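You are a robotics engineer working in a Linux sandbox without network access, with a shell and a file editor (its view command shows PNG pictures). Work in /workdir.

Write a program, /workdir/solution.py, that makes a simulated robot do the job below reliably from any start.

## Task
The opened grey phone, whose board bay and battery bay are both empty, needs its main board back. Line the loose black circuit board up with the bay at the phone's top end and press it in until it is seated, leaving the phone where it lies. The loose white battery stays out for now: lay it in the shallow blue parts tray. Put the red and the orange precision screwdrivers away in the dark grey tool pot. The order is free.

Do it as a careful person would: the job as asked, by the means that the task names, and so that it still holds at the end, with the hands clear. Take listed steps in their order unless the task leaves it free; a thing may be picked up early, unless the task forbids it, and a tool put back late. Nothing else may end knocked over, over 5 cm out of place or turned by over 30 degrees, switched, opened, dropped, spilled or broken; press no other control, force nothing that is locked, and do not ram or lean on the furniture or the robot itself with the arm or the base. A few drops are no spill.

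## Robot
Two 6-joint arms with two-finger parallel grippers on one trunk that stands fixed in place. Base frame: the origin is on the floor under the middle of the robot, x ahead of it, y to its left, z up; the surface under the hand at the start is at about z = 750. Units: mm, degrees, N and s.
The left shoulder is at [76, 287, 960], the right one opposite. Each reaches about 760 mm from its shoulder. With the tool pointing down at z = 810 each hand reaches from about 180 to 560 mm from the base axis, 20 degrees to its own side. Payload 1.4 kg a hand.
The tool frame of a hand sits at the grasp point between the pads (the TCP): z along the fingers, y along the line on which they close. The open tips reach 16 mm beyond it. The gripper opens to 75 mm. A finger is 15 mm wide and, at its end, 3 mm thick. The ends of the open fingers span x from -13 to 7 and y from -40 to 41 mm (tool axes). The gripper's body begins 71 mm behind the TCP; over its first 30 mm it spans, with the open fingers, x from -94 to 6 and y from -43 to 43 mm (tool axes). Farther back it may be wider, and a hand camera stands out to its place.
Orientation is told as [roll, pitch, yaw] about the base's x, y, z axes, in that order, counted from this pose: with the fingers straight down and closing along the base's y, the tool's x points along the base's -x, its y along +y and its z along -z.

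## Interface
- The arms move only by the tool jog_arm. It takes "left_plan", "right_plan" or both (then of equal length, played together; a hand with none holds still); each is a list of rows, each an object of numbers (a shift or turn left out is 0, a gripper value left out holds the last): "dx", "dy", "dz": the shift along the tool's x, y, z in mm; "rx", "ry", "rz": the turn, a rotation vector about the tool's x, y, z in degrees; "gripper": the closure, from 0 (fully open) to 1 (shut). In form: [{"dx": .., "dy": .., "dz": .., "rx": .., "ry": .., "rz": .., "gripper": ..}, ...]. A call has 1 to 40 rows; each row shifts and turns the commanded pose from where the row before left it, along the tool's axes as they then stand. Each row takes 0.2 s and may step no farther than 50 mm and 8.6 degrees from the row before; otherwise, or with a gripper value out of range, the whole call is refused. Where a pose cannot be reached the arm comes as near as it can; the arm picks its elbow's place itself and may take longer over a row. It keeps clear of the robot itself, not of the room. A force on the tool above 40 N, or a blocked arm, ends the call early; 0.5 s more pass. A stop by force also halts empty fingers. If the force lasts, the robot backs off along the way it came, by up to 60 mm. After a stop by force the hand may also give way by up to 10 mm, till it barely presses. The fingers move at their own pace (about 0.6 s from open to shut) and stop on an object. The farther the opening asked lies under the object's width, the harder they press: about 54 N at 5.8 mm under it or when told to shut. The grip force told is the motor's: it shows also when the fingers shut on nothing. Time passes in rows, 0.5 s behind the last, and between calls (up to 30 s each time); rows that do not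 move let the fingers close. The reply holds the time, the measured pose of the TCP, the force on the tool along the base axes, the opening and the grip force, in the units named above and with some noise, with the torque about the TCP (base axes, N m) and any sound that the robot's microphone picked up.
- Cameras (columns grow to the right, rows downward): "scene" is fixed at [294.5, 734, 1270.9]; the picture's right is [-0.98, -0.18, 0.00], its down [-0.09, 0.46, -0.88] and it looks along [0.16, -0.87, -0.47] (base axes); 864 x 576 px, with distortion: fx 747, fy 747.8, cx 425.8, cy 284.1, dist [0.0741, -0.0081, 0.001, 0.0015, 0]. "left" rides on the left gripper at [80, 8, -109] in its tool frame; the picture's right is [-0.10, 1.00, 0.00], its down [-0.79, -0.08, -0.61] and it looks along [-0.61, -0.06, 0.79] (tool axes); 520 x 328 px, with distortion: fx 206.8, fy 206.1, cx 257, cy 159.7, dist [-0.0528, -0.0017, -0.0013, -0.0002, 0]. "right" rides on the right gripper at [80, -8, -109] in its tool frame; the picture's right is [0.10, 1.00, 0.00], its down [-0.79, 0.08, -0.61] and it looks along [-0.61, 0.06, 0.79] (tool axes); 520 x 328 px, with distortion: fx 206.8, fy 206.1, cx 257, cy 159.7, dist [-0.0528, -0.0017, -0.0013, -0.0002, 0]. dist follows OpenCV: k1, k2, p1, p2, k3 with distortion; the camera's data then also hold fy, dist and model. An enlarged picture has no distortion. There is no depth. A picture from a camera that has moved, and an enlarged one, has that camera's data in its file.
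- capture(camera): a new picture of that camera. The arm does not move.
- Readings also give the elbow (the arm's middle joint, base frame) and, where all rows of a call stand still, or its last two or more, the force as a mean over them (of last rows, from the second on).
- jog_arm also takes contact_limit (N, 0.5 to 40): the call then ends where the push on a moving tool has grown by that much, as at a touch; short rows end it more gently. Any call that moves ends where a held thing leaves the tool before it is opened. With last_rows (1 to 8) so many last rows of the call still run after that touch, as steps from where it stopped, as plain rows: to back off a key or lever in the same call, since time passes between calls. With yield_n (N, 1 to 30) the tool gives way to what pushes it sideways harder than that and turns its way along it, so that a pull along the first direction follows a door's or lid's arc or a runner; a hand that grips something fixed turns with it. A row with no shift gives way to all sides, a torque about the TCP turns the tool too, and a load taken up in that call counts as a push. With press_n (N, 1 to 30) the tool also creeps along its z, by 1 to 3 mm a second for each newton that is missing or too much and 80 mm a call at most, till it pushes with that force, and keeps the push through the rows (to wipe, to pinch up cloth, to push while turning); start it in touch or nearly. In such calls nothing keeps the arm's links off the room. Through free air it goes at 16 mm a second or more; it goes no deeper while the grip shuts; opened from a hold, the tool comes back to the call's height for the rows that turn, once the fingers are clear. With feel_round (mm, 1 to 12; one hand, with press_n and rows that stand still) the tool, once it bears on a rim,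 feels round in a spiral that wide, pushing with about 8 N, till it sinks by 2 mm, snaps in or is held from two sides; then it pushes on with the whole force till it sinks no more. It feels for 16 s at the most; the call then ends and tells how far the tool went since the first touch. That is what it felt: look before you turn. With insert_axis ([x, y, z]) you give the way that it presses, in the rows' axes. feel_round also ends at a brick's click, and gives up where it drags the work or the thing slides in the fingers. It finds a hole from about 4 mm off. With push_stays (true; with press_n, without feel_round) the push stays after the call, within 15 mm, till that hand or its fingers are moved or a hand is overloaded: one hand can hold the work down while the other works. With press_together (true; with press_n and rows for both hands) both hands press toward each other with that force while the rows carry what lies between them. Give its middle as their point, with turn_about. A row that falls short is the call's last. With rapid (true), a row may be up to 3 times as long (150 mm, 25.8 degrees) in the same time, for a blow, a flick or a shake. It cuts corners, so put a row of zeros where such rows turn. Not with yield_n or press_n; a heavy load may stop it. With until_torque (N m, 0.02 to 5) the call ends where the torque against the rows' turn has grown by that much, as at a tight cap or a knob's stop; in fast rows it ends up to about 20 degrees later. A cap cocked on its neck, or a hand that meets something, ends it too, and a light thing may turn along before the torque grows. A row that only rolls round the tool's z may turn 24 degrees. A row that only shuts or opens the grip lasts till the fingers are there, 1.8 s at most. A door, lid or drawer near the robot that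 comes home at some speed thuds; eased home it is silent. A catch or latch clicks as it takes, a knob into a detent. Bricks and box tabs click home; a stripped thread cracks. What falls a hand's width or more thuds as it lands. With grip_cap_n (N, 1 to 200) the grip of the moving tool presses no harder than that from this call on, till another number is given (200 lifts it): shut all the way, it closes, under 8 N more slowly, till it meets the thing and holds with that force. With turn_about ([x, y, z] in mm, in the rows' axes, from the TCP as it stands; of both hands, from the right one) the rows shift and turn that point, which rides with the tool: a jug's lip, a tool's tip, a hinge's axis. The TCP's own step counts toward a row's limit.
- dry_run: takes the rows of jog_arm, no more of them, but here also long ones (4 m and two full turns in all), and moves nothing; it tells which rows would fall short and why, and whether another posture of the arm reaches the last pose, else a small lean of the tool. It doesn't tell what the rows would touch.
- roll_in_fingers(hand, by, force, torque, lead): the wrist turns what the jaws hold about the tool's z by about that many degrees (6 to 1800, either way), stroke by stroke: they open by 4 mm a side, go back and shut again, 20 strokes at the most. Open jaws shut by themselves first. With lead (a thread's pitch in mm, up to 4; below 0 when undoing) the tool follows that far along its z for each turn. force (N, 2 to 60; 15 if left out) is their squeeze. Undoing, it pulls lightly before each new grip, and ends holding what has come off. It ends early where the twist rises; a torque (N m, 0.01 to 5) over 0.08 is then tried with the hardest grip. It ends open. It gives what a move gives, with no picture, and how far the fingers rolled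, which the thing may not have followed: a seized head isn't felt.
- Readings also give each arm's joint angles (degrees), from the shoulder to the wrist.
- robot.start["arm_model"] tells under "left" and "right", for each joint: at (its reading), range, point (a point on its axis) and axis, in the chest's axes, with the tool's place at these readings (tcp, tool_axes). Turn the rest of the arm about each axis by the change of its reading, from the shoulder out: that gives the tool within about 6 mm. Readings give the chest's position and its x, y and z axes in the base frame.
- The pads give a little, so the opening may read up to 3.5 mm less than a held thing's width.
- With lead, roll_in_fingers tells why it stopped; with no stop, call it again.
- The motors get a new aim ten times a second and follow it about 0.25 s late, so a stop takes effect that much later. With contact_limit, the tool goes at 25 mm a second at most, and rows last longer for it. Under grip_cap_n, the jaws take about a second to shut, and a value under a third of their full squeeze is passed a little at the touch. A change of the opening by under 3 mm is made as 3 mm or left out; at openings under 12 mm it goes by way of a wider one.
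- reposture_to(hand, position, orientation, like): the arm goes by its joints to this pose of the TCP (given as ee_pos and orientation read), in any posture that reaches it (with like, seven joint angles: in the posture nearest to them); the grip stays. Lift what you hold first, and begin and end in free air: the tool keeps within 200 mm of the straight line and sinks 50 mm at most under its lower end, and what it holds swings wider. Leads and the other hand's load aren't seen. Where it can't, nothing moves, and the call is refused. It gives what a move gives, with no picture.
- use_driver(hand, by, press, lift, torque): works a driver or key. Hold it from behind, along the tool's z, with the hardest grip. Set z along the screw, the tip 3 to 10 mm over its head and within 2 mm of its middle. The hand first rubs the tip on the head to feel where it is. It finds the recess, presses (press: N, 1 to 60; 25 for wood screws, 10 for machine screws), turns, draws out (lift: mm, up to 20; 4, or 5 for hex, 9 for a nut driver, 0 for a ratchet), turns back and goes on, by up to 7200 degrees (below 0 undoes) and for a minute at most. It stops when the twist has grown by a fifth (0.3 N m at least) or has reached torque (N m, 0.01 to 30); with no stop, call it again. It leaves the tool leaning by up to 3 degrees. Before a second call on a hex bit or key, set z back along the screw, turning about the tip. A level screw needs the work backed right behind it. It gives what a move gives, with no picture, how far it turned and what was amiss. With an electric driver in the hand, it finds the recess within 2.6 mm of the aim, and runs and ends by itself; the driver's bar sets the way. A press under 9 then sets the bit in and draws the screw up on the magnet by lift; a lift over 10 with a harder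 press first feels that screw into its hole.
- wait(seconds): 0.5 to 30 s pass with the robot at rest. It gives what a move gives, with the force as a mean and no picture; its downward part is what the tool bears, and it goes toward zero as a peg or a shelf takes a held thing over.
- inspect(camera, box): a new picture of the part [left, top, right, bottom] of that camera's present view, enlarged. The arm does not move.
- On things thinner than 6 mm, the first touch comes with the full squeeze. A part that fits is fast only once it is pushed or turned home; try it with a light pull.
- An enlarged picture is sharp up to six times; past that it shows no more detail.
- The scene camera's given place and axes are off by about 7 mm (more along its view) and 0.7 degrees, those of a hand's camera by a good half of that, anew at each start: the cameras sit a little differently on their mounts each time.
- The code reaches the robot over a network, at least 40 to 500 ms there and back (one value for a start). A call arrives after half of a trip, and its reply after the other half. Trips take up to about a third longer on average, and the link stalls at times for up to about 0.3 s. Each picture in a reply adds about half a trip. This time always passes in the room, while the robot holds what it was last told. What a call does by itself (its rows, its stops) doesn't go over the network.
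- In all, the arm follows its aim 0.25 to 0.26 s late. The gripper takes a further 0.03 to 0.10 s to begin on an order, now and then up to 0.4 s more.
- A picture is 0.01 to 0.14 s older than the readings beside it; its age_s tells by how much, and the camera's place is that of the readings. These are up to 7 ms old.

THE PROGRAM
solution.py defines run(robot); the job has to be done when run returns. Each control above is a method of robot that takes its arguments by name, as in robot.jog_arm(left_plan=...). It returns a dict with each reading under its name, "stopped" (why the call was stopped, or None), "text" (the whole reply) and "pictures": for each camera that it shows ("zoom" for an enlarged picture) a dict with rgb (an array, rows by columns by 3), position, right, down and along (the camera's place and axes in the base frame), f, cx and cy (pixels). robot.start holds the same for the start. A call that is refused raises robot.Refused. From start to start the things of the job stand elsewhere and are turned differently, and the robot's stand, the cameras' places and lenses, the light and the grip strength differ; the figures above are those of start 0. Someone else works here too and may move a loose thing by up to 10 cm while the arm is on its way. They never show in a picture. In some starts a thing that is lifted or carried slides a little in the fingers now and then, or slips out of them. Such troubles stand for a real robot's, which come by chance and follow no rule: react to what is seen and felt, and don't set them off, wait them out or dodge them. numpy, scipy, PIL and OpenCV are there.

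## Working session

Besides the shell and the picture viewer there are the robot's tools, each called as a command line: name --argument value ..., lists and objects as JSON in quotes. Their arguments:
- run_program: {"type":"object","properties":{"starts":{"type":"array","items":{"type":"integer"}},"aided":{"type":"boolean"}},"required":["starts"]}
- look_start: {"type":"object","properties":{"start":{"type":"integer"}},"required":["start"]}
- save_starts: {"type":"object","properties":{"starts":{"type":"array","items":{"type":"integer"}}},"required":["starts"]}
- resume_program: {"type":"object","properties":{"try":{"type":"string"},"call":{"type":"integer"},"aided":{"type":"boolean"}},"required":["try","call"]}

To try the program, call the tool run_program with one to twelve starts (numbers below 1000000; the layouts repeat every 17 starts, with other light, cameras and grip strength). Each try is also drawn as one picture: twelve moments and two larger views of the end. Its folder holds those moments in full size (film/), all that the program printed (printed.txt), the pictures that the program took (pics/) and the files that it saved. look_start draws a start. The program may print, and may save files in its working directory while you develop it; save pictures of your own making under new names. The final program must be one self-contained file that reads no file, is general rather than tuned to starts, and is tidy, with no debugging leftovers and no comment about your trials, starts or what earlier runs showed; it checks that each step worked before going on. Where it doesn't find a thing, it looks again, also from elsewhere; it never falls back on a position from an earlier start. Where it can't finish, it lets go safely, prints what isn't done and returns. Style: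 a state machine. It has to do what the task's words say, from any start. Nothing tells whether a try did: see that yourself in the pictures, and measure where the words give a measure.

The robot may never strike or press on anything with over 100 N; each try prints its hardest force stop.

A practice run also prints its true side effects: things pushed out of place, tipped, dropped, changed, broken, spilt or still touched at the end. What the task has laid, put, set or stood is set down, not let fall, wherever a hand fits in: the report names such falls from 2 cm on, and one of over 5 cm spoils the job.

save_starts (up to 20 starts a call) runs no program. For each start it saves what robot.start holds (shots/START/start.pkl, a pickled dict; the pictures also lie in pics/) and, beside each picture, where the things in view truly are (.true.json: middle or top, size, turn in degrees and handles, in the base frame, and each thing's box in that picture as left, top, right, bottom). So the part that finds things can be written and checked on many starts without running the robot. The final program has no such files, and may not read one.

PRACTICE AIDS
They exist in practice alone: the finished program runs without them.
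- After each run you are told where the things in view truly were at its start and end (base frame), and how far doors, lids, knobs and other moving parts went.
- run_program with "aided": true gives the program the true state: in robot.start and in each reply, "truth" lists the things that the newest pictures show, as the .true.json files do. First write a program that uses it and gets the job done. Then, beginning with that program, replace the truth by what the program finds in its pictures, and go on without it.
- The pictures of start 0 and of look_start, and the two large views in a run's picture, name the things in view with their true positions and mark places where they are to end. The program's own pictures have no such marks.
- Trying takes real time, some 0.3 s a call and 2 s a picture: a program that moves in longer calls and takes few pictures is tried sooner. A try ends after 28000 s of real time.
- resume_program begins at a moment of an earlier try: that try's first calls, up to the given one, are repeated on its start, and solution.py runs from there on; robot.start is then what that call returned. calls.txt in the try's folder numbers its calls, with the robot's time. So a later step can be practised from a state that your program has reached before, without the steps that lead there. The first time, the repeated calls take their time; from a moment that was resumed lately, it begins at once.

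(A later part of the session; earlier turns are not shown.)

```bash
cd /workdir; cat dev/src/50_plan.py
```

```text
# ---------------------------------------------------------------- planning

HOMES = {BOARD: PHONE, RED: POT, ORANGE: POT, BATTERY: TRAY}
HOVER = 42.0
WAIST = 23.0
HARDEST_PUSH = 37


@dataclass
class Grasp:
    """A pinch from above, with the fingertips round the point (along, across, up) of the part."""
    cost: float
    along: float
    yaw: float
    lean: float
    roll: float
    width: float
    opening: float
    across: float = 0.0
    up: float = 0.0

    def tool(self, pose, height=0.0):
        """The tool's pose for the part at this pose."""
        toe = TIP + (0.45 * min(self.lean, 12), 0, 0)
        pivot = pose @ rigid((self.along, self.across, self.up + height + 4.5), (0, 0, self.yaw))
        return pivot @ rigid(turn=(self.roll, 0, 0)) @ rigid((0, 0, -4.5)) @ pointing(lean=self.lean) @ rigid(-toe)


def grasps(part):
    """The ways to take a part, best first. A screwdriver goes into the pot tip first, held at its
    waist; the other grasps serve to lay it elsewhere. The board is taken by its edges, or else by
    its camera block."""
    if part in DRIVERS:
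        found = [Grasp(cost + lean / 10 + (roll / 10) ** 2, along, yaw, lean, roll, 7.0, 26 - abs(roll) / 4)
                 for cost, along, yaw in ((0, WAIST, 180), (0.2, 44, 0), (0.4, WAIST, 0), (0.4, 44, 180))
                 for lean in (0, 7, 14, 22, 30) for roll in (0, -8, 8, -15, 15, -20, 20, -25, 25)]
    else:
        edges = {BOARD: ((0, 0, 64.5), (0.5, 180, 64.5), (2, 90, 44), (2, 270, 44)),
                 BATTERY: ((0, 90, 61.5), (0, 270, 61.5))}[part]
        block = ((2.7, 0, 18), (2.7, 180, 18), (4.2, 90, 9.5), (4.2, 270, 9.5)) * (part is BOARD)
        found = [Grasp(cost, 0, yaw, 0, 0, width, min(width + 14, WIDEST)) for cost, yaw, width in edges]
        found += [Grasp(cost, 12.45, yaw, 0, 0, width, width + 10, 17.55, 2.0) for cost, yaw, width in block]
        found = [replace(grasp, cost=grasp.cost + lean / 10, lean=lean)
                 for grasp in found for lean in (0, 7, 14, 20, 26)]
    return sorted(found, key=lambda grasp: grasp.cost)


def without(things, *parts):
    return {part: pose for part, pose in things.items() if part not in parts}


def over(base, part, pose, things):
    """Whether the middle of a part at this pose is over another thing."""
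    return base in things and base.distance(things[base], [part.centre(pose)])[0] == 0


def fits(tool, opening, things):
    """Whether the hand has room at this pose."""
    tips, body = (apply(tool, points) for points in hand_points(opening))
    tall = {part: pose for part, pose in things.items() if part.top > 50}
    return (room(tips, things) > 1.5 and room(tips, tall) > 12 and room(body, things) > 12
            and body[:, 2].min() > TABLE + 12 and off_trunk(tool))


def workable(arm, grasp, pose, things):
    """Whether the arm can take or lay a part at this pose."""
    tool = grasp.tool(pose)
    return fits(tool, grasp.opening, things) and arm.reaches(raised(tool, HOVER), tool)


def view_of(arm, point, things, load, leans, distances=(210, 280, 360), yaw=None):
    """A tool pose from which the camera sees this point clear of the fingers and their load."""
    straight = heading(point - arm.shoulder)
    asides = (0.33, -0.33) if len(load) else (0,)
    options = itertools.product(distances, (0, 25, -25), leans, asides)
    for distance, turn, lean, aside in sorted(options, key=lambda way: way[0] / 16 + abs(way[1]) / 6 + way[2]):
        turned = pointing((straight if yaw is None else yaw) + turn, lean)
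        tool = rigid(point - distance * apply(turned, (-0.3, aside, 0.93))) @ turned @ rigid(-arm.mount[:3, 3])
        points = apply(tool, np.vstack([*hand_points(arm.width), load]))
        if fits(tool, arm.width, things) and room(points, things) > 20 and arm.reaches(tool):
            return tool
    raise Setback("there is no place to look from")


def into_pot(arm, held, things, aside=0.0):
    """Three tool poses that take a screwdriver, `held` in the tool's frame, from over the pot down
    to its floor, or None. The driver slants so that the hand stays over the rim."""
    low, high = sorted(apply(held, [(0, 0, 4.5), (102, 0, 4.5)]), key=lambda end: -end[0])
    held_lean = heading((low[0] - high[0], high[2] - low[2]))
    pot, others = things[POT], without(things, POT, POTTED)
    hand = np.vstack(hand_points(18))
    options = []
    for turn, slope in itertools.product((0, 12, -12, 24, -24, 36, -36, 50, -50), (60, 66, 72)):
        yaw = heading(pot[:3, 3] - arm.shoulder) + turn
        back = (102 - WAIST) * np.cos(np.radians(slope)) / 2 + 2

        def tool(back, height):
            return (lying(*pot[:2, 3], yaw) @ rigid((-back, aside, height)) @ pointing(lean=held_lean + slope)
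                    @ rigid(-low))

        drop = next((drop for drop in range(4, 30)
                     if room(apply(tool(back, POT_FLOOR + drop), hand), {POT: pot}) > 3), None)
        if drop is not None:
            poses = [tool(11, POT.top + 32), tool(11, POT.top - 25), tool(back, POT_FLOOR + drop)]
            spare = min(room(apply(pose, hand), {p: at for p, at in others.items() if p.top > 50}) for pose in poses)
            if fits(poses[-1], 18, others):
                cost = abs(turn) / 25 + abs(slope - 65) / 10 + max(drop - 12, 0) / 4 + max(45 - spare, 0) / 8
                options.append((cost, poses))
    return next((poses for _, poses in sorted(options, key=lambda option: option[0]) if arm.reaches(*poses)), None)


def into_tray(arm, grasp, things):
    """The battery's pose in the tray that suits this grasp, or None."""
    poses = [things[TRAY] @ rigid((0, 0, TRAY_FLOOR), (0, 0, yaw)) for yaw in (90, 270)]
    poses.sort(key=lambda pose: grasp.tool(pose)[:3, 0] @ arm.outward(pose))
    return next((pose for pose in poses if workable(arm, grasp, pose, without(things, BATTERY, TRAY))), None)


def fingertips_at(point, yaw, lean):
    """The tool's pose with the shut fingertips on a point."""
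    return Grasp(0, 0, yaw, lean, 0, 0, 0).tool(rigid(point))


def onto_board(arm, things):
    """A tool pose for the shut fingertips on the board in its bay that bears a hard push."""
    point, others = np.r_[things[BOARD][:2, 3], TABLE + 7.5], without(things, BOARD, PHONE)
    for turn, lean in itertools.product((0, 35, -35, 70, -70), (0, 7, 14, -8, 20, 26)):
        tool = fingertips_at(point, heading(arm.pose[:3, 1]) - 90 + turn, lean)
        if fits(raised(tool, 4), 0, others) and arm.reaches(raised(tool, 20), tool):
            if off_trunk(arm.pose_at(arm.leading(arm.joints_for(tool, arm.seed), (0, 0, -HARDEST_PUSH)))):
                return tool
    raise Setback("the board can't be pressed")


def deliverable(arm, part, grasp, things):
    """Whether the arm can take the part to its home in this grasp, with some reach to spare."""
    home = HOMES[part]
    things = {**without(things, part), home: rigid(10 * arm.outward(things[home])) @ things[home]}
    if part is BOARD:
        return workable(arm, grasp, raised(things[PHONE], PHONE.top), without(things, PHONE))
    if part is BATTERY:
        return into_tray(arm, grasp, things) is not None
    return grasp.along == WAIST and grasp.yaw == 180 and grasp.lean < 15 and (
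        into_pot(arm, inv(replace(grasp, roll=0).tool(np.eye(4))), things) is not None)


@dataclass
class Plan:
    """Which arm takes a part and how; with `stop`, it lays it there to be taken anew."""
    arm: Arm
    grasp: Grasp
    stop: np.ndarray = None


def surroundings(part, things):
    """The things round a part. For one that may lie on the phone or in the tray, the phone is left
    out and the tray is hollow."""
    if not propped(things[part]):
        return without(things, part)
    return {TRAY_WALL if other is TRAY else other: pose for other, pose in without(things, part, PHONE).items()}


def homeward_plans(arms, part, things):
    """The plans by which the part could be taken home, wherever it lay; best first."""
    arms = sorted(arms, key=lambda arm: sum(norm(things[p][:3, 3] - arm.shoulder) for p in (part, HOMES[part])))
    plans, known = [], {}
    for grasp, arm in itertools.product(grasps(part), arms):
        key = (arm, grasp.along, grasp.yaw, grasp.lean)
        if key not in known:
            known[key] = deliverable(arm, part, grasp, things)
        if known[key]:
            plans.append(Plan(arm, grasp))
    return plans


def workable_plans(plans, pose, things, dearest=np.inf):
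    return (plan for plan in plans if plan.grasp.cost <= dearest and workable(plan.arm, plan.grasp, pose, things))


def taking_plans(plans, part, things):
    """The plans that suit the part where it lies. The edges of a propped board give no sure hold."""
    plans = [plan for plan in plans if plan.grasp.up or not (part is BOARD and propped(things[part]))]
    return workable_plans(plans, things[part], surroundings(part, things))


def inland(point, table):
    """How far a point lies within the points `table`, which are known to be on the table."""
    return cv2.pointPolygonTest(cv2.convexHull(np.array(table, np.float32)), tuple(map(float, point[:2])), True)


def free_places(part, things, table, near):
    """Poses for the part on bare table near a point."""
    grid = itertools.product(*(np.arange(low, high, 25) for low, high in zip(np.min(table, 0), np.max(table, 0))))
    spots = [spot for spot in grid if inland(spot, table) > 25]
    options = [(norm(spot - near[:2]) + abs(turn), spot, turn)
               for spot in spots for turn in (0, 30, -30, 60, -60, 90, -90, 120, -120, 150, -150)]
    for _, spot, turn in sorted(options):
        pose = lying(*spot, yaw_of(things[part]) + turn) @ rigid((*-part.middle, 0))
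        if room(apply(pose, part.border()), without(things, part)) > 25:
            yield pose


def staged_plan(arms, part, things, table, homeward):
    """A plan that lays the part where one of the `homeward` plans suits it well."""
    others = without(things, part)
    takes = (Plan(arm, grasp) for grasp, arm in itertools.product(grasps(part), arms))
    takes = list(itertools.islice(taking_plans(takes, part, things), 24))
    if not (takes and homeward):
        return None
    near = homeward[0].arm.shoulder + 410 * homeward[0].arm.outward(things[part])
    for stop in itertools.islice(free_places(part, things, table, near), 400):
        easy = workable_plans(homeward, stop, others, homeward[0].grasp.cost + 0.1)
        if any(has_leeway(plan, stop, others) for plan in easy):
            for take in takes:
                if workable(take.arm, replace(take.grasp, roll=0), stop, others):
                    return replace(take, stop=stop)
    return None


def has_leeway(plan, pose, things):
    """Whether the plan still works for the part a little turned either way."""
    return all(workable(plan.arm, plan.grasp, pose @ rigid(turn=(0, 0, turn)), things) for turn in (-10, 10))


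def make_plan(arms, part, things, table):
    homeward = homeward_plans(arms, part, things)
    direct = next(taking_plans(homeward, part, things), None)
    if direct and (direct.grasp.cost < 3.8 or part not in DRIVERS):
        return direct
    return staged_plan(arms, part, things, table, homeward) or direct


def freeing_shifts(arm, part, things, table):
    """Level shifts that bring a part into the arm's easy reach and away from other things, best first."""
    options = []
    for length, turn in itertools.product((30, 60), range(0, 360, 20)):
        shift = apply(rigid(turn=(0, 0, turn)), length * arm.outward(things[part]))
        pose = rigid(shift) @ things[part]
        spare = room(apply(pose, part.border()) * (1, 1, 0), without(things, part))
        if spare > 4 and inland(part.centre(pose), table) > 0:
            options.append((abs(norm((part.centre(pose) - arm.shoulder)[:2]) - 400) + 3 * max(25 - spare, 0), shift))
    return [shift for _, shift in sorted(options, key=lambda option: option[0])]


def drag_plan(arm, part, things, table):
    """A freeing shift by which the shut fingertips can take a part along, and the tool's pose at
    the start: on top of a flat part, or on the table behind a screwdriver."""
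    pose, others = things[part], without(things, part)
    for shift in freeing_shifts(arm, part, things, table)[:12]:
        across = pose[:3, 1] @ shift / norm(shift)
        if part not in DRIVERS:
            points = [part.centre(pose)]
        else:
            points = [apply(pose, (x, -17 * np.sign(across), 0)) for x in (45, 20, 70, 5, 90) if abs(across) > 0.5]
            shift = shift * (1 + 10 / norm(shift))
        for point, turn, lean in itertools.product(points, (0, 40, -40), range(0, 43, 7)):
            tool = fingertips_at(point, heading(arm.outward(pose)) + turn, lean)
            way = [raised(rigid(share * shift) @ tool, 0 if part in DRIVERS else 10) for share in (0, 0.5, 1)]
            if all(fits(stop, 0, others) for stop in way) and arm.reaches(raised(tool, 25), tool, way[-1]):
                return shift, tool
    raise Setback(f"the {part.name} can't be reached")
```

```bash
cd /workdir; sed -n 1,300p dev/src/60_job.py
```

```text
# ---------------------------------------------------------------- the job

VIEWS = [(side, rigid(place) @ pointing(yaw, lean)) for side, place, yaw, lean in (
    ("left", (290, 150, 1000), 0, 5), ("right", (290, -150, 1000), 0, 5),
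    ("left", (380, 200, 1030), 0, 39), ("right", (390, -150, 1030), 0, 30),
    ("left", (420, 30, 980), -15, 17), ("right", (420, -20, 1000), 30, 28),
    ("left", (330, 330, 1020), 10, 18), ("right", (340, -330, 980), -10, 10))]
PARKED = {"left": rigid((210, 520, 1010)) @ pointing(60, 12), "right": rigid((210, -520, 1010)) @ pointing(-60, 12)}
BAY_FRAME = np.array([(x, y, 3) for x in (-70, 30) for y in (-42, 42)])
TILES = ((0.5, 0.28), (0.22, 0.28), (0.78, 0.28))
NOTHING = np.zeros((0, 3))
SQUEEZE = {BOARD: 22.0, BATTERY: 25.0, RED: 45.0, ORANGE: 45.0}
TASKS = {BOARD: "the main board is not seated in the phone", RED: "the red screwdriver is not in the pot",
         ORANGE: "the orange screwdriver is not in the pot", BATTERY: "the battery is not in the tray"}
FARTHEST = 900.0
TRIES = 7


class Job:
    """The state machine. Each state is a method that returns the next; a Setback leads to `recover`."""

    def __init__(self, robot):
        self.robot = robot
        self.arms = {side: Arm(robot, side) for side in SIDES}
        self.where, self.table = {}, []
        self.done, self.tries, self.rounds = set(), Counter(), Counter()
        self.arm = self.arms["left"]
        self.part = self.plan = self.held = self.origin = None
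        self.bottle_seen_from = np.inf

    def run(self):
        state = self.survey
        while state:
            try:
                state = state()
            except (Setback, self.robot.Refused) as trouble:
                print(f"{state.__name__}: {trouble}")
                state = self.choose if state == self.recover else self.recover
        print("; ".join(task for part, task in TASKS.items() if part not in self.done) or "all is done")

    def again(self, step, limit):
        """Counts a step's rounds within the present try."""
        self.rounds[step] += 1
        if self.rounds[step] > limit:
            raise Setback(f"too many rounds of {step}")

    # ------------------------------------------------------------ moving

    def things(self):
        """What the hands must keep clear of."""
        return self.where if self.held is None else without(self.where, self.part)

    def load(self):
        if self.held is None:
            return NOTHING
        return apply(self.held, np.vstack([self.part.border(), self.part.block()]))

    def park(self, arm):
        if norm(arm.pose[:3, 3] - PARKED[arm.side][:3, 3]) > 30:
            arm.travel(PARKED[arm.side], self.where, NOTHING)

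    def go(self, arm, pose):
        """Takes one arm to a pose, with the other out of its way."""
        for other in self.arms.values():
            if other is not arm:
                self.park(other)
        self.arm = arm
        arm.travel(pose, self.things(), self.load())
        self.check_hold()

    def rise(self, height):
        """Lifts the hand straight up, drawing it in where its reach ends."""
        arm = self.arm
        for inward in (0, 0.2, 0.5):
            goal = rigid(height * ((0, 0, 1) - inward * arm.outward(arm.pose))) @ arm.pose
            if arm.joints_for(goal, arm.joints, 1.0) is not None:
                break
        arm.move(goal)
        arm.restate()

    def touch_down(self, pose):
        """Lowers the tool to a pose at which something bears it, and leans on that lightly."""
        self.arm.move(raised(pose, -1.5), pace=4)
        self.arm.follow([self.arm.joints], (0, 0, -3))

    def lift_off(self, height):
        """Takes the fingertips off what they push on, and opens them."""
        self.arm.relax()
        self.rise(height)
        self.arm.grip(WIDEST)

    def holding(self):
        return self.held is not None and abs(self.arm.width - self.plan.grasp.width) < 4

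    def check_hold(self):
        if self.held is not None and not self.holding():
            raise Setback(f"the {self.part.name} is not in the fingers")

    def release(self, spare):
        self.held, self.arm.astray = None, True
        self.arm.grip(max(self.arm.width + spare, 15))

    def lay(self, pose):
        """Sets the held part down at a pose and lifts the hand off it."""
        tool = replace(self.plan.grasp, roll=0).tool(pose) if self.part in DRIVERS else pose @ inv(self.held)
        self.arm.settle(raised(tool, 22), level=1.5, height=4)
        self.check_hold()
        self.touch_down(tool)
        self.arm.relax()
        self.release(7)
        self.where[self.part] = pose
        self.rise(HOVER)

    # ------------------------------------------------------------ looking

    def picture(self, points=None):
        return self.arm.picture(points).covered_by(apply(self.arm.pose, self.load()))

    def note(self, part, pose):
        self.where[part] = pose
        if part is POT and POTTED in self.where:
            self.where[POTTED] = pose
        self.table.extend(apply(pose, part.corners())[:, :2])

    def footing(self, part, pose):
        """How high the phone or the tray holds the part off the table."""
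        return max([height for base, height in ((PHONE, PHONE.top), (TRAY, TRAY_FLOOR))
                    if part in HOMES and over(base, part, pose, self.where)], default=0.0)

    def sight(self, part, guess, radius=25.0):
        """Looks closely for a part near `guess` and notes its pose; tells whether it is there."""
        centre = part.centre(guess)
        doubt = 0.07 * norm(centre - (self.arm.pose @ self.arm.mount)[:3, 3])
        extent = np.diag([part.radius + radius / 2] * 2 + [doubt + 25 * (part is POT)])
        picture = self.picture(centre + np.vstack([extent, -extent]))
        for guest in (BOARD, BATTERY):
            if part in (PHONE, TRAY) and guest in self.things():
                picture = picture.covered_by(apply(self.where[guest], guest.block()))
        for score, pose in match(part, self.past_pot(part, picture), centre[:2], radius, 0.6 * part.grain, part.YAWS):
            pose = self.refine(part, picture, pose, guess) if score > part.SURE else None
            if pose is not None:
                self.note(part, pose)
                return True
        return False

    def refine(self, part, picture, flat, guess):
        """The exact pose of a part that seems to lie flat on the table here, or None."""
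        footing = self.footing(part, flat)
        if part in DRIVERS:
            pose = trace(part, picture, raised(flat, footing))
            return pose if pose is None else right_way_round(part, picture, pose, guess)
        touched = [other for other, pose in without(self.where, part).items()
                   if part in HOMES and room(apply(flat, part.border()), {other: pose}) < 3]
        pose = find_propped(part, picture, flat) if touched else None
        off_table = pose is not None and (tilt_of(pose) > 4.5 or pose[2, 3] > TABLE + 4.5)
        if footing or off_table and (PHONE in touched or TRAY in touched):
            return pose
        level = self.arm.measure(part, picture, flat)
        return pose if level is None else level

    def past_pot(self, part, picture):
        """The picture without the pot, for a screwdriver that is sought on the table."""
        if part not in DRIVERS or POTTED not in self.where:
            return picture
        return picture.covered_by(apply(self.where[POTTED], np.vstack([POT.corners(), POT.corners(0, POTTED.top)])))

    def scan(self, part, picture, middle, radius):
        """Seeks a part in a whole view and sights the likeliest places; tells whether it is found."""
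        found = match(part, self.past_pot(part, picture), middle, radius, max(part.grain, 2.0), part.YAWS, 3)
        return any(self.sight(part, guess, 15) for score, guess in found
                   if score > part.LIKELY and PEDESTAL_FRONT < part.centre(guess)[0] < FARTHEST)

    def confirm(self, part, radius=25.0):
        """Sights a part where it was seen last, or else round about; if it is gone, it is forgotten."""
        last = self.where[part]
        if not (self.sight(part, last, radius) or self.scan(part, self.picture(), part.centre(last)[:2], 130)):
            del self.where[part]
            raise Setback(f"the {part.name} is not where it was")

    def spot_bottle(self, picture):
        """Notes the bottle where this picture shows it from nearer than any before."""
        pose = find_bottle(picture)
        if pose is not None and gap(pose, picture.pose) < max(self.bottle_seen_from, 400):
            self.where[BOTTLE], self.bottle_seen_from = pose, gap(pose, picture.pose)

    def take_post(self, side, view):
        """Brings an arm to a view, with open fingers whose place its camera knows."""
        arm = self.arms[side]
        self.go(arm, view)
        if arm.width < WIDEST - 2:
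            arm.grip(WIDEST)
        if not arm.knows_fingers:
            arm.find_fingers()

    def search(self, wanted, views):
        """Looks from one place after another till these things are found."""
        for side, view in views:
            missing = [part for part in wanted if part not in self.where]
            if not missing:
                return
            if not self.arms[side].reaches(view):
                continue
            self.take_post(side, view)
            picture = self.arm.picture()
            middle = picture.on_level(picture.centre * (1, 0.6), 0)[0, :2]
            for part in missing:
                self.scan(part, self.arm.develop(picture), middle, 300)
            self.spot_bottle(picture)
            for tile in TILES:
                if POT in wanted and POT not in self.where:
                    self.scan(POT, self.arm.enlarged(tile, 0.45), middle, 350)

    def nearer_arm(self, part):
        return min(self.arms.values(), key=lambda arm: norm(part.centre(self.where[part]) - arm.shoulder))

    def look_at(self, point, **options):
        self.go(self.arm, view_of(self.arm, point, self.things(), self.load(), **options))

    def look_over(self, part, distances):
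        """Confirms a part from above, with the nearer arm."""
        self.arm = self.nearer_arm(part)
        self.look_at(part.centre(self.where[part]), leans=(0, 7, 14, 26, 38), distances=distances)
        self.arm.grip(WIDEST)
        self.confirm(part, 40)

    def look_in_hand(self):
        """Measures how the part lies in the fingers."""
        arm, part = self.arm, self.part
        self.check_hold()
        guess = arm.pose @ self.held
        picture = arm.picture(apply(guess, part.corners(12)))
        if part in DRIVERS:
            pose = trace(part, picture, guess)
        else:
            pose = pinpoint(part, picture, [guess], 14, (-6, -3, 0, 3, 6), (3, 3, 3, 5, 5, 3), 0.58)
        if pose is not None:
            self.held = inv(arm.pose) @ pose
        return pose is not None

    def look_at_bay(self, guess):
        """Measures the phone and the board over it; returns the board's pose in the phone's frame."""
        arm = self.arm
        picture = arm.picture(apply(self.where[PHONE], np.vstack([BAY_FRAME, apply(guess, BOARD.corners(8))])))
        cover = apply(self.where[PHONE] @ guess, BOARD.block())
        phone = arm.measure(PHONE, picture.covered_by(cover), self.where[PHONE], (2, 2, 0.7), 0.8)
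        if phone is not None:
            self.where[PHONE] = phone
        yaws = range(-12, 13, 3)
        board = pinpoint(BOARD, arm.develop(picture), [self.where[PHONE] @ guess], 14, yaws, [3] * 6, 0.45)
        if board is None:
            raise Setback("the board is not seen over its bay")
        return inv(self.where[PHONE]) @ board

    # ------------------------------------------------------------ states: finding and taking

    def survey(self):
        self.spot_bottle(Picture(self.robot.start["pictures"]["scene"]))
        self.search((PHONE, BOARD, BATTERY, TRAY, RED, ORANGE, POT), VIEWS[:4])
        for side, view in VIEWS[:2]:
            if not self.arms[side].knows_fingers:
                self.take_post(side, view)
                for part in (PHONE, BATTERY):
                    if part in self.where:
                        self.sight(part, self.where[part], 45)
        if BOTTLE in self.where and self.bottle_seen_from > 380:
            self.arm = self.nearer_arm(BOTTLE)
            self.look_at(BOTTLE.centre(self.where[BOTTLE]), distances=(400, 470), leans=(35, 45))
            self.spot_bottle(self.picture())
        return self.choose

    def choose(self):
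        """Starts a try at the open task that has had the fewest."""
        self.held = None
        self.rounds.clear()
        open_tasks = [part for part in HOMES
                      if part not in self.done and self.tries[part] < TRIES and not self.pinned(part)]
        if not open_tasks:
            return self.finish
        self.part = min(open_tasks, key=lambda part: self.tries[part] // 3)
        self.tries[self.part] += 1
        return self.locate

    def pinned(self, part):
        """Whether a screwdriver lies on the part."""
        return part in self.where and part not in DRIVERS and any(
            part.distance(self.where[part], apply(self.where[driver], driver.border())).min() == 0
            for driver in DRIVERS if driver in self.where)

    def locate(self):
        part, home = self.part, HOMES[self.part]
        self.search((home, part), VIEWS)
        if home is POT and POT in self.where and part not in self.where:
            self.arm = self.nearer_arm(POT)
            return self.check_pot
        for thing in (home, part):
            if thing not in self.where:
                self.tries[part] += 2
                raise Setback(f"the {thing.name} is not to be seen")
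        return self.approach
```

```bash
cd /workdir; sed -n 300,600p dev/src/60_job.py
```

```text
    def approach(self):
        """Goes over the part and makes sure that the grasp still suits it."""
        self.again("approaching", 8)
        part, pose = self.part, self.where[self.part]
        if part not in DRIVERS and gap(pose, self.where[HOMES[part]]) < 25 and not self.rounds["checking"]:
            return self.visit_home
        self.plan = make_plan(self.arms.values(), part, self.where, self.table)
        if self.plan is None:
            return self.fetch
        arm, grasp = self.plan.arm, self.plan.grasp
        self.go(arm, grasp.tool(pose, HOVER))
        arm.grip(WIDEST)
        self.confirm(part, 35)
        return self.take if self.suits(25) else self.approach

    def visit_home(self):
        """Has a part checked that was found at its home."""
        part = self.part
        self.look_over(part, (170, 210, 280))
        self.sight(HOMES[part], self.where[HOMES[part]])
        return self.check_bay if part is BOARD else self.check_tray

    def suits(self, leeway):
        """Whether the hand is nearly over its grasp, and has room there."""
        arm, grasp = self.plan.arm, self.plan.grasp
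        tool = grasp.tool(self.where[self.part])
        close = gap(tool, arm.pose) < leeway and norm(turn_of(inv(tool) @ arm.pose)) < 15
        return close and fits(tool, grasp.opening, surroundings(self.part, self.where))

    def take(self):
        arm, grasp, part = self.arm, self.plan.grasp, self.part
        if part in DRIVERS:
            arm.grip(grasp.opening)
        arm.move(grasp.tool(self.where[part], 20))
        self.confirm(part, 15)
        if arm.width > grasp.opening + 4:
            arm.grip(grasp.opening)
        if not self.suits(12):
            self.rise(25)
            return self.approach
        self.origin = self.where[part]
        arm.settle(grasp.tool(self.origin, 14 if part in DRIVERS else 9), tries=4)
        if propped(self.origin) and part is not BOARD:
            arm.move(grasp.tool(self.origin, 1), pace=3)
            arm.settle(grasp.tool(self.origin, 1), level=2, height=0.8, turn=2, tries=3)
        else:
            self.touch_down(grasp.tool(self.origin))
        height = grasp.tool(self.origin)[2, 3]
        if part in DRIVERS and abs(arm.pose[2, 3] - height) > 3.5 and not self.rounds["feeling"]:
            self.again("feeling", 1)
            arm.learn_height(height)
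            self.rise(20)
            return self.take
        if grasp.roll:
            arm.grip(13)
            arm.follow([arm.joints], (0, 0, -4))
        arm.grip(0, SQUEEZE[part])
        self.held = inv(grasp.tool(np.eye(4)))
        self.check_hold()
        self.rise(HOVER - 10)
        self.look_in_hand()
        if self.plan.stop is not None:
            return self.lay_nearer
        return {PHONE: self.line_up, TRAY: self.lay_in_tray, POT: self.stand_in_pot}[HOMES[part]]

    def lay_nearer(self):
        self.go(self.arm, replace(self.plan.grasp, roll=0).tool(self.plan.stop, HOVER))
        self.lay(self.plan.stop)
        self.confirm(self.part)
        return self.approach

    def fetch(self):
        """Drags a part that no grasp suits to where it lies flat, free and nearer."""
        part, before = self.part, self.where[self.part]
        arm = self.nearer_arm(part)
        shift, tool = drag_plan(arm, part, self.where, self.table)
        self.go(arm, raised(tool, 25))
        self.confirm(part, 35)
        moved = part.centre(self.where[part]) - part.centre(before)
        if norm(moved) > 25:
            return self.approach
        tool = rigid(moved) @ tool
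        arm.grip(0)
        arm.settle(raised(tool, 12), level=2)
        self.touch_down(tool)
        arm.drag(shift, 2 if part in DRIVERS else 7)
        self.lift_off(HOVER)
        self.where[part] = rigid(shift) @ self.where[part]
        self.confirm(part, 65)
        return self.approach

    # ------------------------------------------------------------ states: the board

    def line_up(self):
        """Brings the board just over its bay and lets it in."""
        arm = self.arm

        def tool(height):
            return raised(self.where[PHONE], height) @ inv(self.held)

        beyond = rigid(-32 * tool(0)[:3, 0] * (1, 1, 0)) @ tool(32)
        self.go(arm, beyond if arm.reaches(beyond) and fits(beyond, arm.width, self.things()) else tool(45))
        self.confirm(PHONE, 35)
        arm.move(tool(24))
        for height in (24, 9.5, 9, 9, 9, 9):
            if height < 24:
                arm.move(tool(height), pace=5)
                arm.settle(tool(height), level=0.5, height=1.2, turn=0.6, tries=10)
            self.check_hold()
            board = self.look_at_bay(inv(self.where[PHONE]) @ arm.pose @ self.held)
            self.held = inv(arm.pose) @ self.where[PHONE] @ board
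            if norm(board[:2, 3]) < 0.8 and board[2, 3] < 11 and norm(turn_of(board)) < 1.5:
                break
        self.release(11)
        self.where[BOARD] = raised(self.where[PHONE], BAY_FLOOR)
        self.rounds["pressing"] = 0
        self.rise(22)
        arm.grip(WIDEST)
        return self.check_bay

    def check_bay(self):
        """Has a board that lies in its bay pressed till it is seated; one on the rim is taken anew."""
        self.again("checking", 9)
        board = self.look_at_bay(inv(self.where[PHONE]) @ self.where[BOARD])
        self.where[BOARD] = self.where[PHONE] @ board
        miss, height, presses = norm(board[:2, 3]), board[2, 3], self.rounds["pressing"]
        if any(arm.snapped for arm in self.arms.values()) or presses > 1 and height < BAY_FLOOR:
            if miss > 4:
                raise Setback("the board is not seen in its bay")
            self.done.add(BOARD)
            return self.choose
        in_bay = miss < 2.2 and height < 7.2 and abs(yaw_of(board)) < 2
        return self.press if in_bay and presses < 2 else self.approach

    def press(self):
        """Pushes straight down with the shut fingertips, ever harder, till the board snaps home."""
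        self.rounds["pressing"] += 1
        arm = self.arm
        tool = onto_board(arm, self.where)
        if gap(tool, arm.pose) > 30:
            self.go(arm, raised(tool, 25))
        arm.grip(0)
        arm.move(raised(tool, 10))
        arm.settle(raised(tool, 10), level=1.5, tries=3)
        self.touch_down(tool)
        touch = arm.joints
        for push in range(7, HARDEST_PUSH + 1, 3):
            if not (arm.snapped or arm.astray):
                arm.follow([touch] * 2, (0, 0, -push))
        self.lift_off(26)
        return self.check_bay

    # ------------------------------------------------------------ states: the battery

    def lay_in_tray(self):
        def goal():
            pose = into_tray(self.arm, self.plan.grasp, self.where)
            if pose is None:
                raise Setback("the tray is out of reach")
            return pose

        self.go(self.arm, raised(goal(), HOVER) @ inv(self.held))
        self.confirm(TRAY)
        self.look_in_hand()
        self.lay(goal())
        return self.check_tray

    def check_tray(self):
        """The battery must lie flat within the tray's wall; else it is taken anew."""
        self.again("checking", 9)
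        self.arm.grip(WIDEST)
        self.confirm(BATTERY, 35)
        self.sight(TRAY, self.where[TRAY], 15)
        corners = apply(inv(self.where[TRAY]) @ self.where[BATTERY], BATTERY.corners())
        if (np.abs(corners[:, :2]) > TRAY.half).any() or corners[:, 2].max() > 10:
            return self.approach
        self.done.add(BATTERY)
        return self.choose

    # ------------------------------------------------------------ states: the screwdrivers

    def stand_in_pot(self):
        arm = self.arm

        def poses():
            way = into_pot(arm, self.held, self.things(), 4 if POTTED in self.where else -4)
            if way is None:
                raise Setback("the pot is out of reach")
            return way

        self.look_at(POT.centre(self.where[POT]), yaw=heading(poses()[0][:3, 2]), leans=(25, 35, 45))
        self.confirm(POT, 50)
        self.look_in_hand()
        above, inside, down = poses()
        self.go(arm, above)
        arm.settle(above, level=2, height=4, turn=2, tries=3)
        self.check_hold()
        arm.move(inside, pace=8)
        arm.move(down, pace=6)
        arm.settle(down, level=3, height=3, turn=3, tries=2)
        self.check_hold()
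        if self.handle_shows():
            raise Setback(f"the {self.part.name} has missed the pot")
        self.release(9)
        del self.where[self.part]
        self.where[POTTED] = self.where[POT]
        arm.move(rigid((0, 0, 14)) @ arm.pose @ rigid((0, 0, -35)))
        arm.move(rigid((0, 0, 50)) @ arm.pose @ rigid((0, 0, -30)), pace=20)
        return self.check_pot

    def handle_shows(self):
        """Whether the lower end of the held screwdriver's handle is in view, not behind the pot's wall."""
        pose = self.arm.pose @ self.held
        x, _, handle, _ = strip(self.part, self.arm.picture(apply(pose, self.part.corners(12))), pose)
        return (handle[x > 50].sum(1) > 6).sum() > 14

    def check_pot(self):
        """The pot must stand with the screwdriver's colour in its mouth; else that is sought round it."""
        part = self.part
        self.arm.grip(WIDEST)
        for leans in ((15, 25, 35, 45), (35, 45)):
            self.look_at(POT.centre(self.where[POT]), leans=leans)
            self.confirm(POT)
            if shows_in_pot(part, self.arm, self.where[POT]):
                self.done.add(part)
                return self.choose
            if self.scan(part, self.picture(), self.where[POT][:2, 3], 130):
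                return self.approach
        self.tries[part] += 1
        raise Setback(f"the {part.name} is not seen in the pot")

    # ------------------------------------------------------------ states: trouble and the end

    def recover(self):
        """Lays back what is still held, frees the hand and has the part sought anew."""
        arm, part = self.arm, self.part
        arm.astray = True
        try:
            if self.held is not None:
                arm.pinch(SQUEEZE[part])
                lost = arm.pose @ self.held
                self.where[part] = lying(*part.centre(lost)[:2], yaw_of(lost)) @ rigid((*-part.middle, 0))
            if self.held is not None and 1.5 < arm.width < self.plan.grasp.width + 4:
                self.plan.grasp = replace(self.plan.grasp, roll=0, width=arm.width)
                self.rise(100 if part in DRIVERS else 25)
                self.go(arm, self.plan.grasp.tool(self.origin, HOVER))
                self.lay(self.origin)
        finally:
            if self.held is not None:
                self.release(8)
            if arm.pose[2, 3] < TABLE + 150:
                self.rise(50)
            arm.grip(WIDEST)
        if part in self.where:
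            self.look_over(part, (280, 360))
        return self.choose

    def finish(self):
        for arm in self.arms.values():
            try:
                self.park(arm)
            except (Setback, self.robot.Refused) as trouble:
                print(f"the {arm.side} arm stays where it is: {trouble}")


def shows_in_pot(driver, arm, pot):
    """Whether the screwdriver's colour is seen in or just over the pot's mouth."""
    mouth = apply(pot, np.vstack([POT.corners(-7, POT.top), POT.corners(0, POT.top + 25)]))
    picture = arm.picture(mouth)
    inside = picture.covered_by(mouth).hidden > picture.hidden
    colours = tones(cv2.GaussianBlur(picture.rgb, (0, 0), 1.5))[inside]
    hue = tones(driver.paint[tuple(driver.cell(np.array((45.0, 0.0))).astype(int))])[1:]
    along, across = colours[:, 1:] @ hue / norm(hue), colours[:, 1:] @ (hue[::-1] * (1, -1)) / norm(hue)
    return np.mean((along > 0.6 * norm(hue)) & (np.abs(across) < 0.3 * along)) > 0.003


def run(robot):
    Job(robot).run()
```

```bash
cd /workdir; cat dev/wrap.py dev/inj.py dev/s.py dev/sh.py dev/lib.py dev/ed.py
```

```text
# ---------------------------------------------------------------- DEV ONLY
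import pickle, time, traceback, os, functools
LOG=[]
np.set_printoptions(precision=1,suppress=True,linewidth=170)
_f=open('dev.txt','w')
def say(*a): print('%3d'%len(LOG),*a,file=_f); _f.flush()
def P(T): return 'None' if T is None else '[%.1f %.1f %.1f | %.1f %.1f %.1f]'%(*T[:3,3],*turn_of(T))
def PT(T): return '[%.1f %.1f %.1f | %.1f %.1f %.1f]'%(*T[:3,3],*Rotation.from_matrix((T@pointing())[:3,:3]).as_euler('xyz',degrees=True))
class Logged:
    def __init__(s,r): s._r=r; s.start=r.start; s.Refused=r.Refused; LOG.append(('start',{},r.start))
    def __getattr__(s,n):
        def f(**k):
            r=getattr(s._r,n)(**k); LOG.append((n,dict(k),r))
            extra=[l for l in r['text'].split('\n') if n=='jog_arm' and not l.startswith(('left','right','chest','clock','stops so'))]
            extra+=[l[:150] for l in r['text'].split('\n') if 'out of reach' in l and n=='jog_arm']
            if extra: say('   !!',extra, r.get(JOB[0].arm.side+'_wrist_force'))
            return r
        return f
JOB=[None]
TN={BOARD:'black main',PHONE:'grey phone',BATTERY:'white phone',TRAY:'tray',RED:'red prec',ORANGE:'orange prec',POT:'pot',BOTTLE:'bottle'}
def truth(name):
    for _,_,r in LOG[::-1]:
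        for t in r.get('truth',[]):
            if name in t['name'] and 'centre' in t and 'goal' not in t['name'] and 'key' not in t['name']: return t
def err(part,pose):
    t=truth(TN[part])
    if t is None or pose is None: return ''
    return 'err %s true %s y%d t%d'%(part.centre(pose)[:2]-t['centre'][:2],[int(v) for v in t['centre']],t['yaw'],t['tilt'])
LAST={}
def _hook(owner,name,after=None,before=None):
    g=owner if isinstance(owner,dict) else None
    f=g[name] if g else getattr(owner,name)
    @functools.wraps(f)
    def w(*a,**k):
        if before: before(*a,**k)
        r=f(*a,**k)
        if after: after(r,*a,**k)
        return r
    if g: g[name]=w
    else: setattr(owner,name,w)
def _pic(r,arm,*a,**k): LOG[-1][1].update(pose=r.pose,hidden=np.packbits(r.hidden),tool=arm.pose)
_hook(Arm,'picture',_pic); _hook(Arm,'enlarged',_pic)
def _dev(r,arm,pic): [e[1].update(pose=r.pose) for e in LOG[-1:] if e[2].get('pictures') and len(r.rgb)==len(list(e[2]['pictures'].values())[0]['rgb'])]
_hook(Arm,'develop',_dev)
def _m(r,part,pic,c,rad,*a,**k):
    LAST['m']=r[0][0] if r else -1
    if rad>100: say('   wide',part.name,' '.join('%.2f(%d,%d)'%(s,*part.centre(p)[:2]) for s,p in r))
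_hook(globals(),'match',_m)
_hook(globals(),'fit_contour',lambda r,pic,c,pl,cov,*a,**k:LAST.update(f='sup %.2f sh %.2f'%(r.support,r.shown)+(' X%.0f'%(r.values[:16]@np.linalg.solve(cov[:16,:16],r.values[:16])) if len(cov)>16 else '')))
def _s(r,job,part,guess,*a,**k):
    LOG[-1][1].update(thing=part.name,found=job.where.get(part) if r else None,guess=guess)
    say('  sight',job.arm.side[0],part.name,'OK' if r else 'NO','m %.2f'%LAST.get('m',0),LAST.get('f'),(P(job.where[part])+err(part,job.where[part])) if r else part.centre(guess))
_hook(Job,'sight',_s,lambda *a,**k:LAST.clear())
_hook(globals(),'find_bottle',lambda r,*a:say('  bottle',P(r),err(BOTTLE,r)))
_hook(Arm,'find_fingers',lambda r,a:say('  fingers',LAST['f'],a.errors[6:9]))
def _h(r,job):
    LOG[-1][1].update(thing=job.part.name,found=job.arm.pose@job.held)
    say('  hand',r,'m %.2f'%LAST.get('m',0),LAST.get('f'),'w',job.arm.width,P(job.plan.grasp.tool(np.eye(4))@job.held),err(job.part,job.arm.pose@job.held))
_hook(Job,'look_in_hand',_h)
def _b(r,job,g):
    LOG[-1][1].update(thing=BOARD.name,found=job.where[PHONE]@r,phone=job.where[PHONE]); t=truth('black main'); p=truth('opened grey')
    say('  bay',P(r),LAST.get('f'),'ph',LAST.get('ph'),t and (np.subtract(t['centre'],p['centre'])-(50,0,0),t['yaw']-p['yaw'],t['tilt'],t['foot_top_z']))
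_hook(Job,'look_at_bay',_b)
_hook(Arm,'measure',lambda r,*a,**k:LAST.update(ph=LAST['f']))
_hook(globals(),'make_plan',lambda p,*a:say('  plan',p and (p.arm.side,p.grasp,P(p.stop))))
_hook(globals(),'shows_in_pot',lambda r,*a:say('  shows',r))
_hook(Job,'handle_shows',lambda r,job:say('  handle_shows',r))
_hook(globals(),'drag_plan',lambda r,*a:say('  drag',r[0],PT(r[1])))
_hook(Job,'touch_down',lambda r,job,pose:say('  touch',(job.arm.pose-pose)[:3,3],LOG[-1][2][job.arm.side+'_wrist_force']))
_hook(Job,'release',None,lambda job,s:say('  release',PT(job.arm.pose),job.arm.width))
for _n in 'survey locate approach take lay_nearer fetch line_up check_bay visit_home press lay_in_tray check_tray stand_in_pot check_pot recover finish'.split():
    _hook(Job,_n,None,lambda job,_n=_n:(JOB.__setitem__(0,job),say(_n.upper(),job.part and job.part.name)))
_print=print
def print(*a,**k):
    if 'file' not in k: say('PRINT',*a)
    _print(*a,**k)
_run=run
def run(robot):
    try: _run(Logged(robot))
    except Exception: say(traceback.format_exc()); _print('CRASH',traceback.format_exc()[-400:])
    finally: pickle.dump(LOG,open('log.pkl','wb'))


# ---------------------------------------------------------------- DEV ONLY: own test faults
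_rng=[None]; _used=set()
KINDS=dict(B=['offset','high','far'],T=['rim','rim','way'],D=['beside','look','way'])
_kind={}
def _drop(job,what):
    say('PRINT INJECT',what,job.part.name); _used.add(job.part)
    job.arm.play([{"gripper": float(np.clip(1-(job.arm.width+12)/WIDEST,0,1))},{},{}])
    job.arm.astray=True
    raise Setback('injected')
def _due(job,kind):
    if _rng[0] is None:
        _rng[0]=np.random.default_rng(int(abs(sum(job.robot.start['left_ee_pos'])+7*sum(job.robot.start['right_ee_pos']))*10))
        for p,k in ((BOARD,'B'),(BATTERY,'T'),(RED,'D'),(ORANGE,'D')): _kind[p]=_rng[0].choice(KINDS[k]) if KINDS[k] else None
    return job.held is not None and job.part not in _used and _kind[job.part]==kind
def _dir(r): a=_rng[0].uniform(0,2*np.pi); return np.array([r*np.cos(a),r*np.sin(a),0])
def _shift(job,d,yaw=0):
    p=job.arm.pose; c=rigid(p[:3,3]); job.arm.move(rigid(d)@c@rigid(turn=(0,0,yaw))@inv(c)@p)
_rel=Job.release
def _release(job,spare):
    if job.part is BOARD and spare==11 and _due(job,'offset'):
        d=_dir(_rng[0].uniform(3,7))+(0,0,2); y=_rng[0].uniform(-4,4); _shift(job,d,y); _used.add(BOARD); say('PRINT INJECT offset',d,y)
    _rel(job,spare)
Job.release=_release
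_bay=Job.look_at_bay
def _look(job,g):
    if _due(job,'high'): d=_dir(_rng[0].uniform(5,15)); _shift(job,d,_rng[0].uniform(-8,8)); _drop(job,('high',d))
    if _due(job,'far'): d=_dir(_rng[0].uniform(20,45)); _shift(job,d,_rng[0].uniform(-15,15)); _drop(job,('far',d))
    return _bay(job,g)
Job.look_at_bay=_look
_lay=Job.lay
def _l(job,pose):
    if job.part is BATTERY and job.plan.stop is None and _due(job,'rim'):
        d=_dir(_rng[0].uniform(20,45)); _shift(job,d-(0,0,10)); _drop(job,('rim',d))
    _lay(job,pose)
Job.lay=_l
_go=Job.go
def _g(job,arm,pose):
    if _due(job,'way'):
        p=between(arm.pose,pose,_rng[0].uniform(0.3,0.8)); p[2,3]=max(p[2,3],arm.pose[2,3]+25)
        try: _go(job,arm,p)
        except Setback: pass
        else: _drop(job,'way')
    _go(job,arm,pose)
Job.go=_g
_hand=Job.look_in_hand
def _hh(job):
    if job.part in DRIVERS and job.arm.pose[2,3]>TABLE+90:
        if _due(job,'look'): _drop(job,'look')
        if _due(job,'beside'):
            a=into_pot(job.arm,job.held,job.things())[0]; d=-job.arm.outward(a)*_rng[0].uniform(45,70)+_dir(15)
            job.go(job.arm,rigid(d)@a); _drop(job,('beside',d))
    return _hand(job)
Job.look_in_hand=_hh
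import sys,glob,re
AB={'main board':'B','red screwdriver':'R','orange screwdriver':'O','battery':'T'}
for d in sorted(glob.glob(f'/workdir/runs/{sys.argv[1]}*')):
    out=[];last=None
    for l in open(d+'/dev.txt'):
        m=re.match(r' *(\d+) ([A-Z_]{4,}) ?(.*)',l)
        if m and m[2]=='PRINT': out.append('\n   %s PRINT %s\n   '%(m[1],m[3][:110]))
        elif m:
            if m[2] in('SURVEY','LOCATE') and AB.get(m[3])==last: continue
            if AB.get(m[3])!=last: last=AB.get(m[3]); out.append('| %s@%s:'%(last,m[1]))
            if m[2]!='LOCATE': out.append({'APPROACH':'a','TAKE':'t','LINE_UP':'lu','CHECK_BAY':'cb','PRESS':'p','STAND_IN_POT':'pot','CHECK_POT':'cp','LAY_NEARER':'ln','LAY_IN_TRAY':'tray','CHECK_TRAY':'ct'}.get(m[2],m[2]))
        elif '!!' in l and 'snap' not in l and 'stopped' not in l: out.append('<%s>'%l.strip()[:70])
        elif 'snap' in l: out.append('snap%.0f'%float(l.split(',')[-1].strip(' ]\n')))
        elif re.search('hand False',l): out.append('(h-)')
        elif re.search(' shows False|handle_shows True',l): out.append('(%s)'%l.strip())
        elif re.search(' sight .* NO',l) and last: out.append('n')
        elif 'handle_shows' in l: pass
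        elif 'Traceback' in l or 'Error' in l: out.append(l)
    print(d.split('/')[-1],' '.join(out))
from lib import *
# usage: sh.py run cols scale idx...   (idx = the number printed in dev.txt)
L=load(sys.argv[1]); ims=[];lab=[]
for i in map(int,sys.argv[4:]):
    j=i-1
    while not L[j][2].get('pictures'): j-=1
    pic=picof(L[j]); k=L[j][1]; sc=float(sys.argv[3]); im=draw(pic,[],sc=sc)
    if os.environ.get('G'): im=(255*(im/255.)**float(os.environ['G'])).astype(np.uint8)
    if 'thing' in k and not os.environ.get('RAW'):
        part=PARTS[k['thing']]
        for key,p,col in (('found',part,(0,255,0)),('phone',PHONE,(0,0,255)))+((('guess',part,(255,0,255)),) if k.get('found') is None else ()):
            if k.get(key) is not None: im=draw(pic,pic.project(apply(k[key],p.edges((inv(k[key])@pic.pose)[:3,3]).points)),col,im=im,sc=sc)
    ims.append(im); lab.append(i)
mont(ims,int(sys.argv[2]),'/workdir/view/a.png',1,lab)
import glob, pickle, sys, time, os
sys.path.insert(0,'/workdir/dev')
from mont import mont
_src=''.join(open(f).read() for f in sorted(glob.glob('/workdir/dev/src/*.py')))
open('/tmp/_sol.py','w').write(_src)
exec(compile(_src,'/tmp/_sol.py','exec'))
np.set_printoptions(precision=2,suppress=True,linewidth=170)
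def load(run): return pickle.load(open(glob.glob(f'/workdir/runs/{run}*/log.pkl')[0],'rb'))
def draw(pic,pts,col=(0,255,0),im=None,sc=1):
    if im is None:
        im=np.ascontiguousarray(np.clip(pic.rgb,0,255).astype(np.uint8)[:,:,::-1])
        if sc!=1: im=cv2.resize(im,None,fx=sc,fy=sc,interpolation=cv2.INTER_CUBIC)
    for u in pts:
        if np.isfinite(u).all() and abs(u).max()<5000: cv2.circle(im,tuple(np.round(((u+0.5)*sc-0.5)*16).astype(int)),10,col,-1,cv2.LINE_AA,4)
    return im
NAMES={'black main':BOARD,'grey phone':PHONE,'white phone':BATTERY,'tray':TRAY,'red prec':RED,'orange prec':ORANGE,'pot':POT}
PARTS={p.name:p for p in (BOARD,PHONE,BATTERY,TRAY,RED,ORANGE,POT)}
def picof(entry):
    n,k,r=entry; d=list(r['pictures'].values())[0]; pic=Picture(d)
    if 'pose' in k: pic.pose=k['pose']; pic.hidden=np.unpackbits(k['hidden'])[:pic.hidden.size].reshape(pic.hidden.shape)
    return pic
def edit(p,*pairs):
    p='/workdir/dev/'+p; s=open(p).read()
    for a,b in pairs:
        assert s.count(a)==1,(s.count(a),a)
        s=s.replace(a,b)
    open(p,'w').write(s)
```

```bash
cd /workdir/dev; ls ../runs | tail -20; head -40 ../runs/020_start47/dev.txt | cut -c1-200; grep -n "battery" ../runs/020_start62/dev.txt | head -20 | cut -c1-200
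```

```text
016_start20
016_start21
017_start20
018_start20
018_start22
018_start23
018_start24
019_start22
019_start42
019_start43
019_start44
019_start45
019_start46
020_start47
020_start48
020_start49
020_start50
020_start55
020_start62
021_start43
  1 SURVEY None
  1   bottle [635.5 374.0 750.0 | 0.0 0.0 0.0] err [-2.5 -5. ] true [638, 379, 1061] y-50 t0
  4   fingers sup 0.93 sh 1.00 [-1.6  2.9 -0.4]
  5    wide phone 0.58(321,-12) 0.35(237,-33) 0.33(255,-183)
  6   sight l phone OK m 0.53 sup 0.86 sh 1.00 [397.3 -24.9 750.0 | 0.0 0.0 1.5]err [14.9  3.8] true [332, -30, 753] y-90 t0
  6    wide main board 0.74(530,115) 0.37(600,217) 0.35(524,75)
  7   sight l main board OK m 0.80 sup 0.84 sh 1.00 [529.4 116.3 750.0 | 0.0 0.0 1.4]err [10.4  6.3] true [519, 110, 752] y-90 t0
  7    wide battery 0.49(604,4) 0.47(214,-82) 0.47(201,-140)
  8   sight l battery NO m 0.36 sup 0.19 sh 0.92 [604.4   4.6 754. ]
  9   sight l battery OK m 0.36 sup 0.74 sh 0.39 [198.4 -93.4 750.0 | 0.0 0.0 1.4]err [-331.6   55.6] true [530, -149, 752] y0 t0
  9    wide tray 0.80(424,-198) 0.24(476,289) 0.23(468,-50)
 10   sight l tray NO m 0.90 sup 0.40 sh 1.00 [ 424.9 -198.4  762. ]
 11   sight l tray NO m 0.41 sup 0.00 sh 0.43 [476.9 289.6 762. ]
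 12   sight l tray NO m 0.41 sup 0.00 sh 0.45 [468.9 -50.4 762. ]
 12    wide red screwdriver 0.82(402,207) 0.40(352,201) 0.15(434,5)
 13   sight l red screwdriver OK m 0.91 None [358.1 203.8 750.0 | 0.0 0.0 5.2]err [9.9 2.4] true [399, 206, 754] y-90 t88
 13    wide orange screwdriver 0.32(586,-208) 0.17(598,423) 0.15(434,5)
 14   sight l orange screwdriver NO m 0.35 None [ 586.9 -208.4  754.5]
 15   sight l orange screwdriver NO m 0.29 None [598.9 423.6 754.5]
 16   sight l orange screwdriver NO m 0.20 None [434.9   5.6 754.5]
 16    wide tool pot 0.27(374,-120) 0.23(220,-142) 0.21(240,51)
 17   sight l tool pot NO m 0.19 sup 0.18 sh 1.00 [ 374.9 -120.4  830. ]
 17   bottle None 
 18    wide tool pot 0.22(342,233) 0.20(304,75) 0.20(344,161)
 19    wide tool pot 0.25(386,-128) 0.22(422,-66) 0.20(304,75)
 20   sight l tool pot NO m 0.19 sup 0.14 sh 1.00 [ 386.9 -128.4  830. ]
 21    wide tool pot 0.22(342,233) 0.21(248,195) 0.18(298,271)
 21 PRINT survey: a pose is out of reach
 21 RECOVER None
 22 LOCATE main board
 22 APPROACH main board
 22   plan ('left', Grasp(cost=0.7, along=0, yaw=0, lean=7, roll=0, width=64.5, opening=75.0), 'None')
 26   sight l main board OK m 0.82 sup 0.93 sh 1.00 [537.8 109.9 750.0 | 0.0 0.0 1.5]err [18.8 -0.1] true [519, 110, 752] y-90 t0
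 26 TAKE main board
 28   sight l main board OK m 0.78 sup 0.89 sh 1.00 [540.3 106.1 750.0 | 0.0 0.0 1.2]err [21.3 -3.9] true [519, 110, 752] y-90 t0
 30   touch [-0.2  3.1 -1.1] [1.8, -0.9, 6.1]
 33   hand True m 0.66 sup 0.87 sh 0.91 w 64.0 [1.4 0.2 0.6 | 0.2 0.2 -0.1] err [18.3 -2.5] true [511, 116, 782] y-90 t1
 33 LINE_UP main board
 35   sight l phone OK m 0.37 sup 0.99 sh 0.65 [388.4 -48.1 750.0 | 0.0 0.0 -2.1]err [19.  -8.2] true [319, -38, 753] y-93 t0
 37 PRINT INJECT ('high', array([ 3.6, 14.6,  0. ])) main board
8:  7    wide battery 0.49(207,-15) 0.47(597,29) 0.47(189,-137)
9:  8   sight l battery NO m 0.38 sup 0.22 sh 0.71 [207.1 -15.2 754. ]
10:  9   sight l battery NO m 0.33 sup 0.17 sh 1.00 [597.1  29.8 754. ]
11: 10   sight l battery OK m 0.32 sup 0.75 sh 0.63 [185.9 -131.5 750.0 | 0.0 0.0 -1.2]err [-344.1  -82.5] true [530, -49, 752] y0 t0
195:453 LOCATE battery
196:453 APPROACH battery
198:453 FETCH battery
199:453 PRINT fetch: the battery can't be reached
200:453 RECOVER battery
201:455   sight r battery NO m -1.00 None [ 185.9 -131.5  754. ]
202:456    wide battery -1.00(0,-316) -1.00(0,-316) -1.00(0,-316)
203:456 PRINT recover: the battery is not where it was
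204:456 LOCATE battery
205:458    wide battery 0.47(596,25) 0.45(186,-144) 0.44(361,95)
206:459   sight l battery NO m 0.33 sup 0.19 sh 0.94 [596.7  25.8 754. ]
207:460   sight l battery NO m 0.41 sup 0.29 sh 1.00 [ 186.7 -144.2  754. ]
208:461   sight l battery NO m 0.44 sup 0.33 sh 1.00 [361.7  95.8 754. ]
210:465    wide battery 0.69(538,-53) 0.51(373,-371) 0.51(221,-398)
211:466   sight r battery OK m 0.74 sup 0.99 sh 0.82 [529.9 -57.5 750.0 | 0.0 0.0 -0.4]err [-0.1 -8.5] true [530, -49, 752] y1 t0
213:466 APPROACH battery
```

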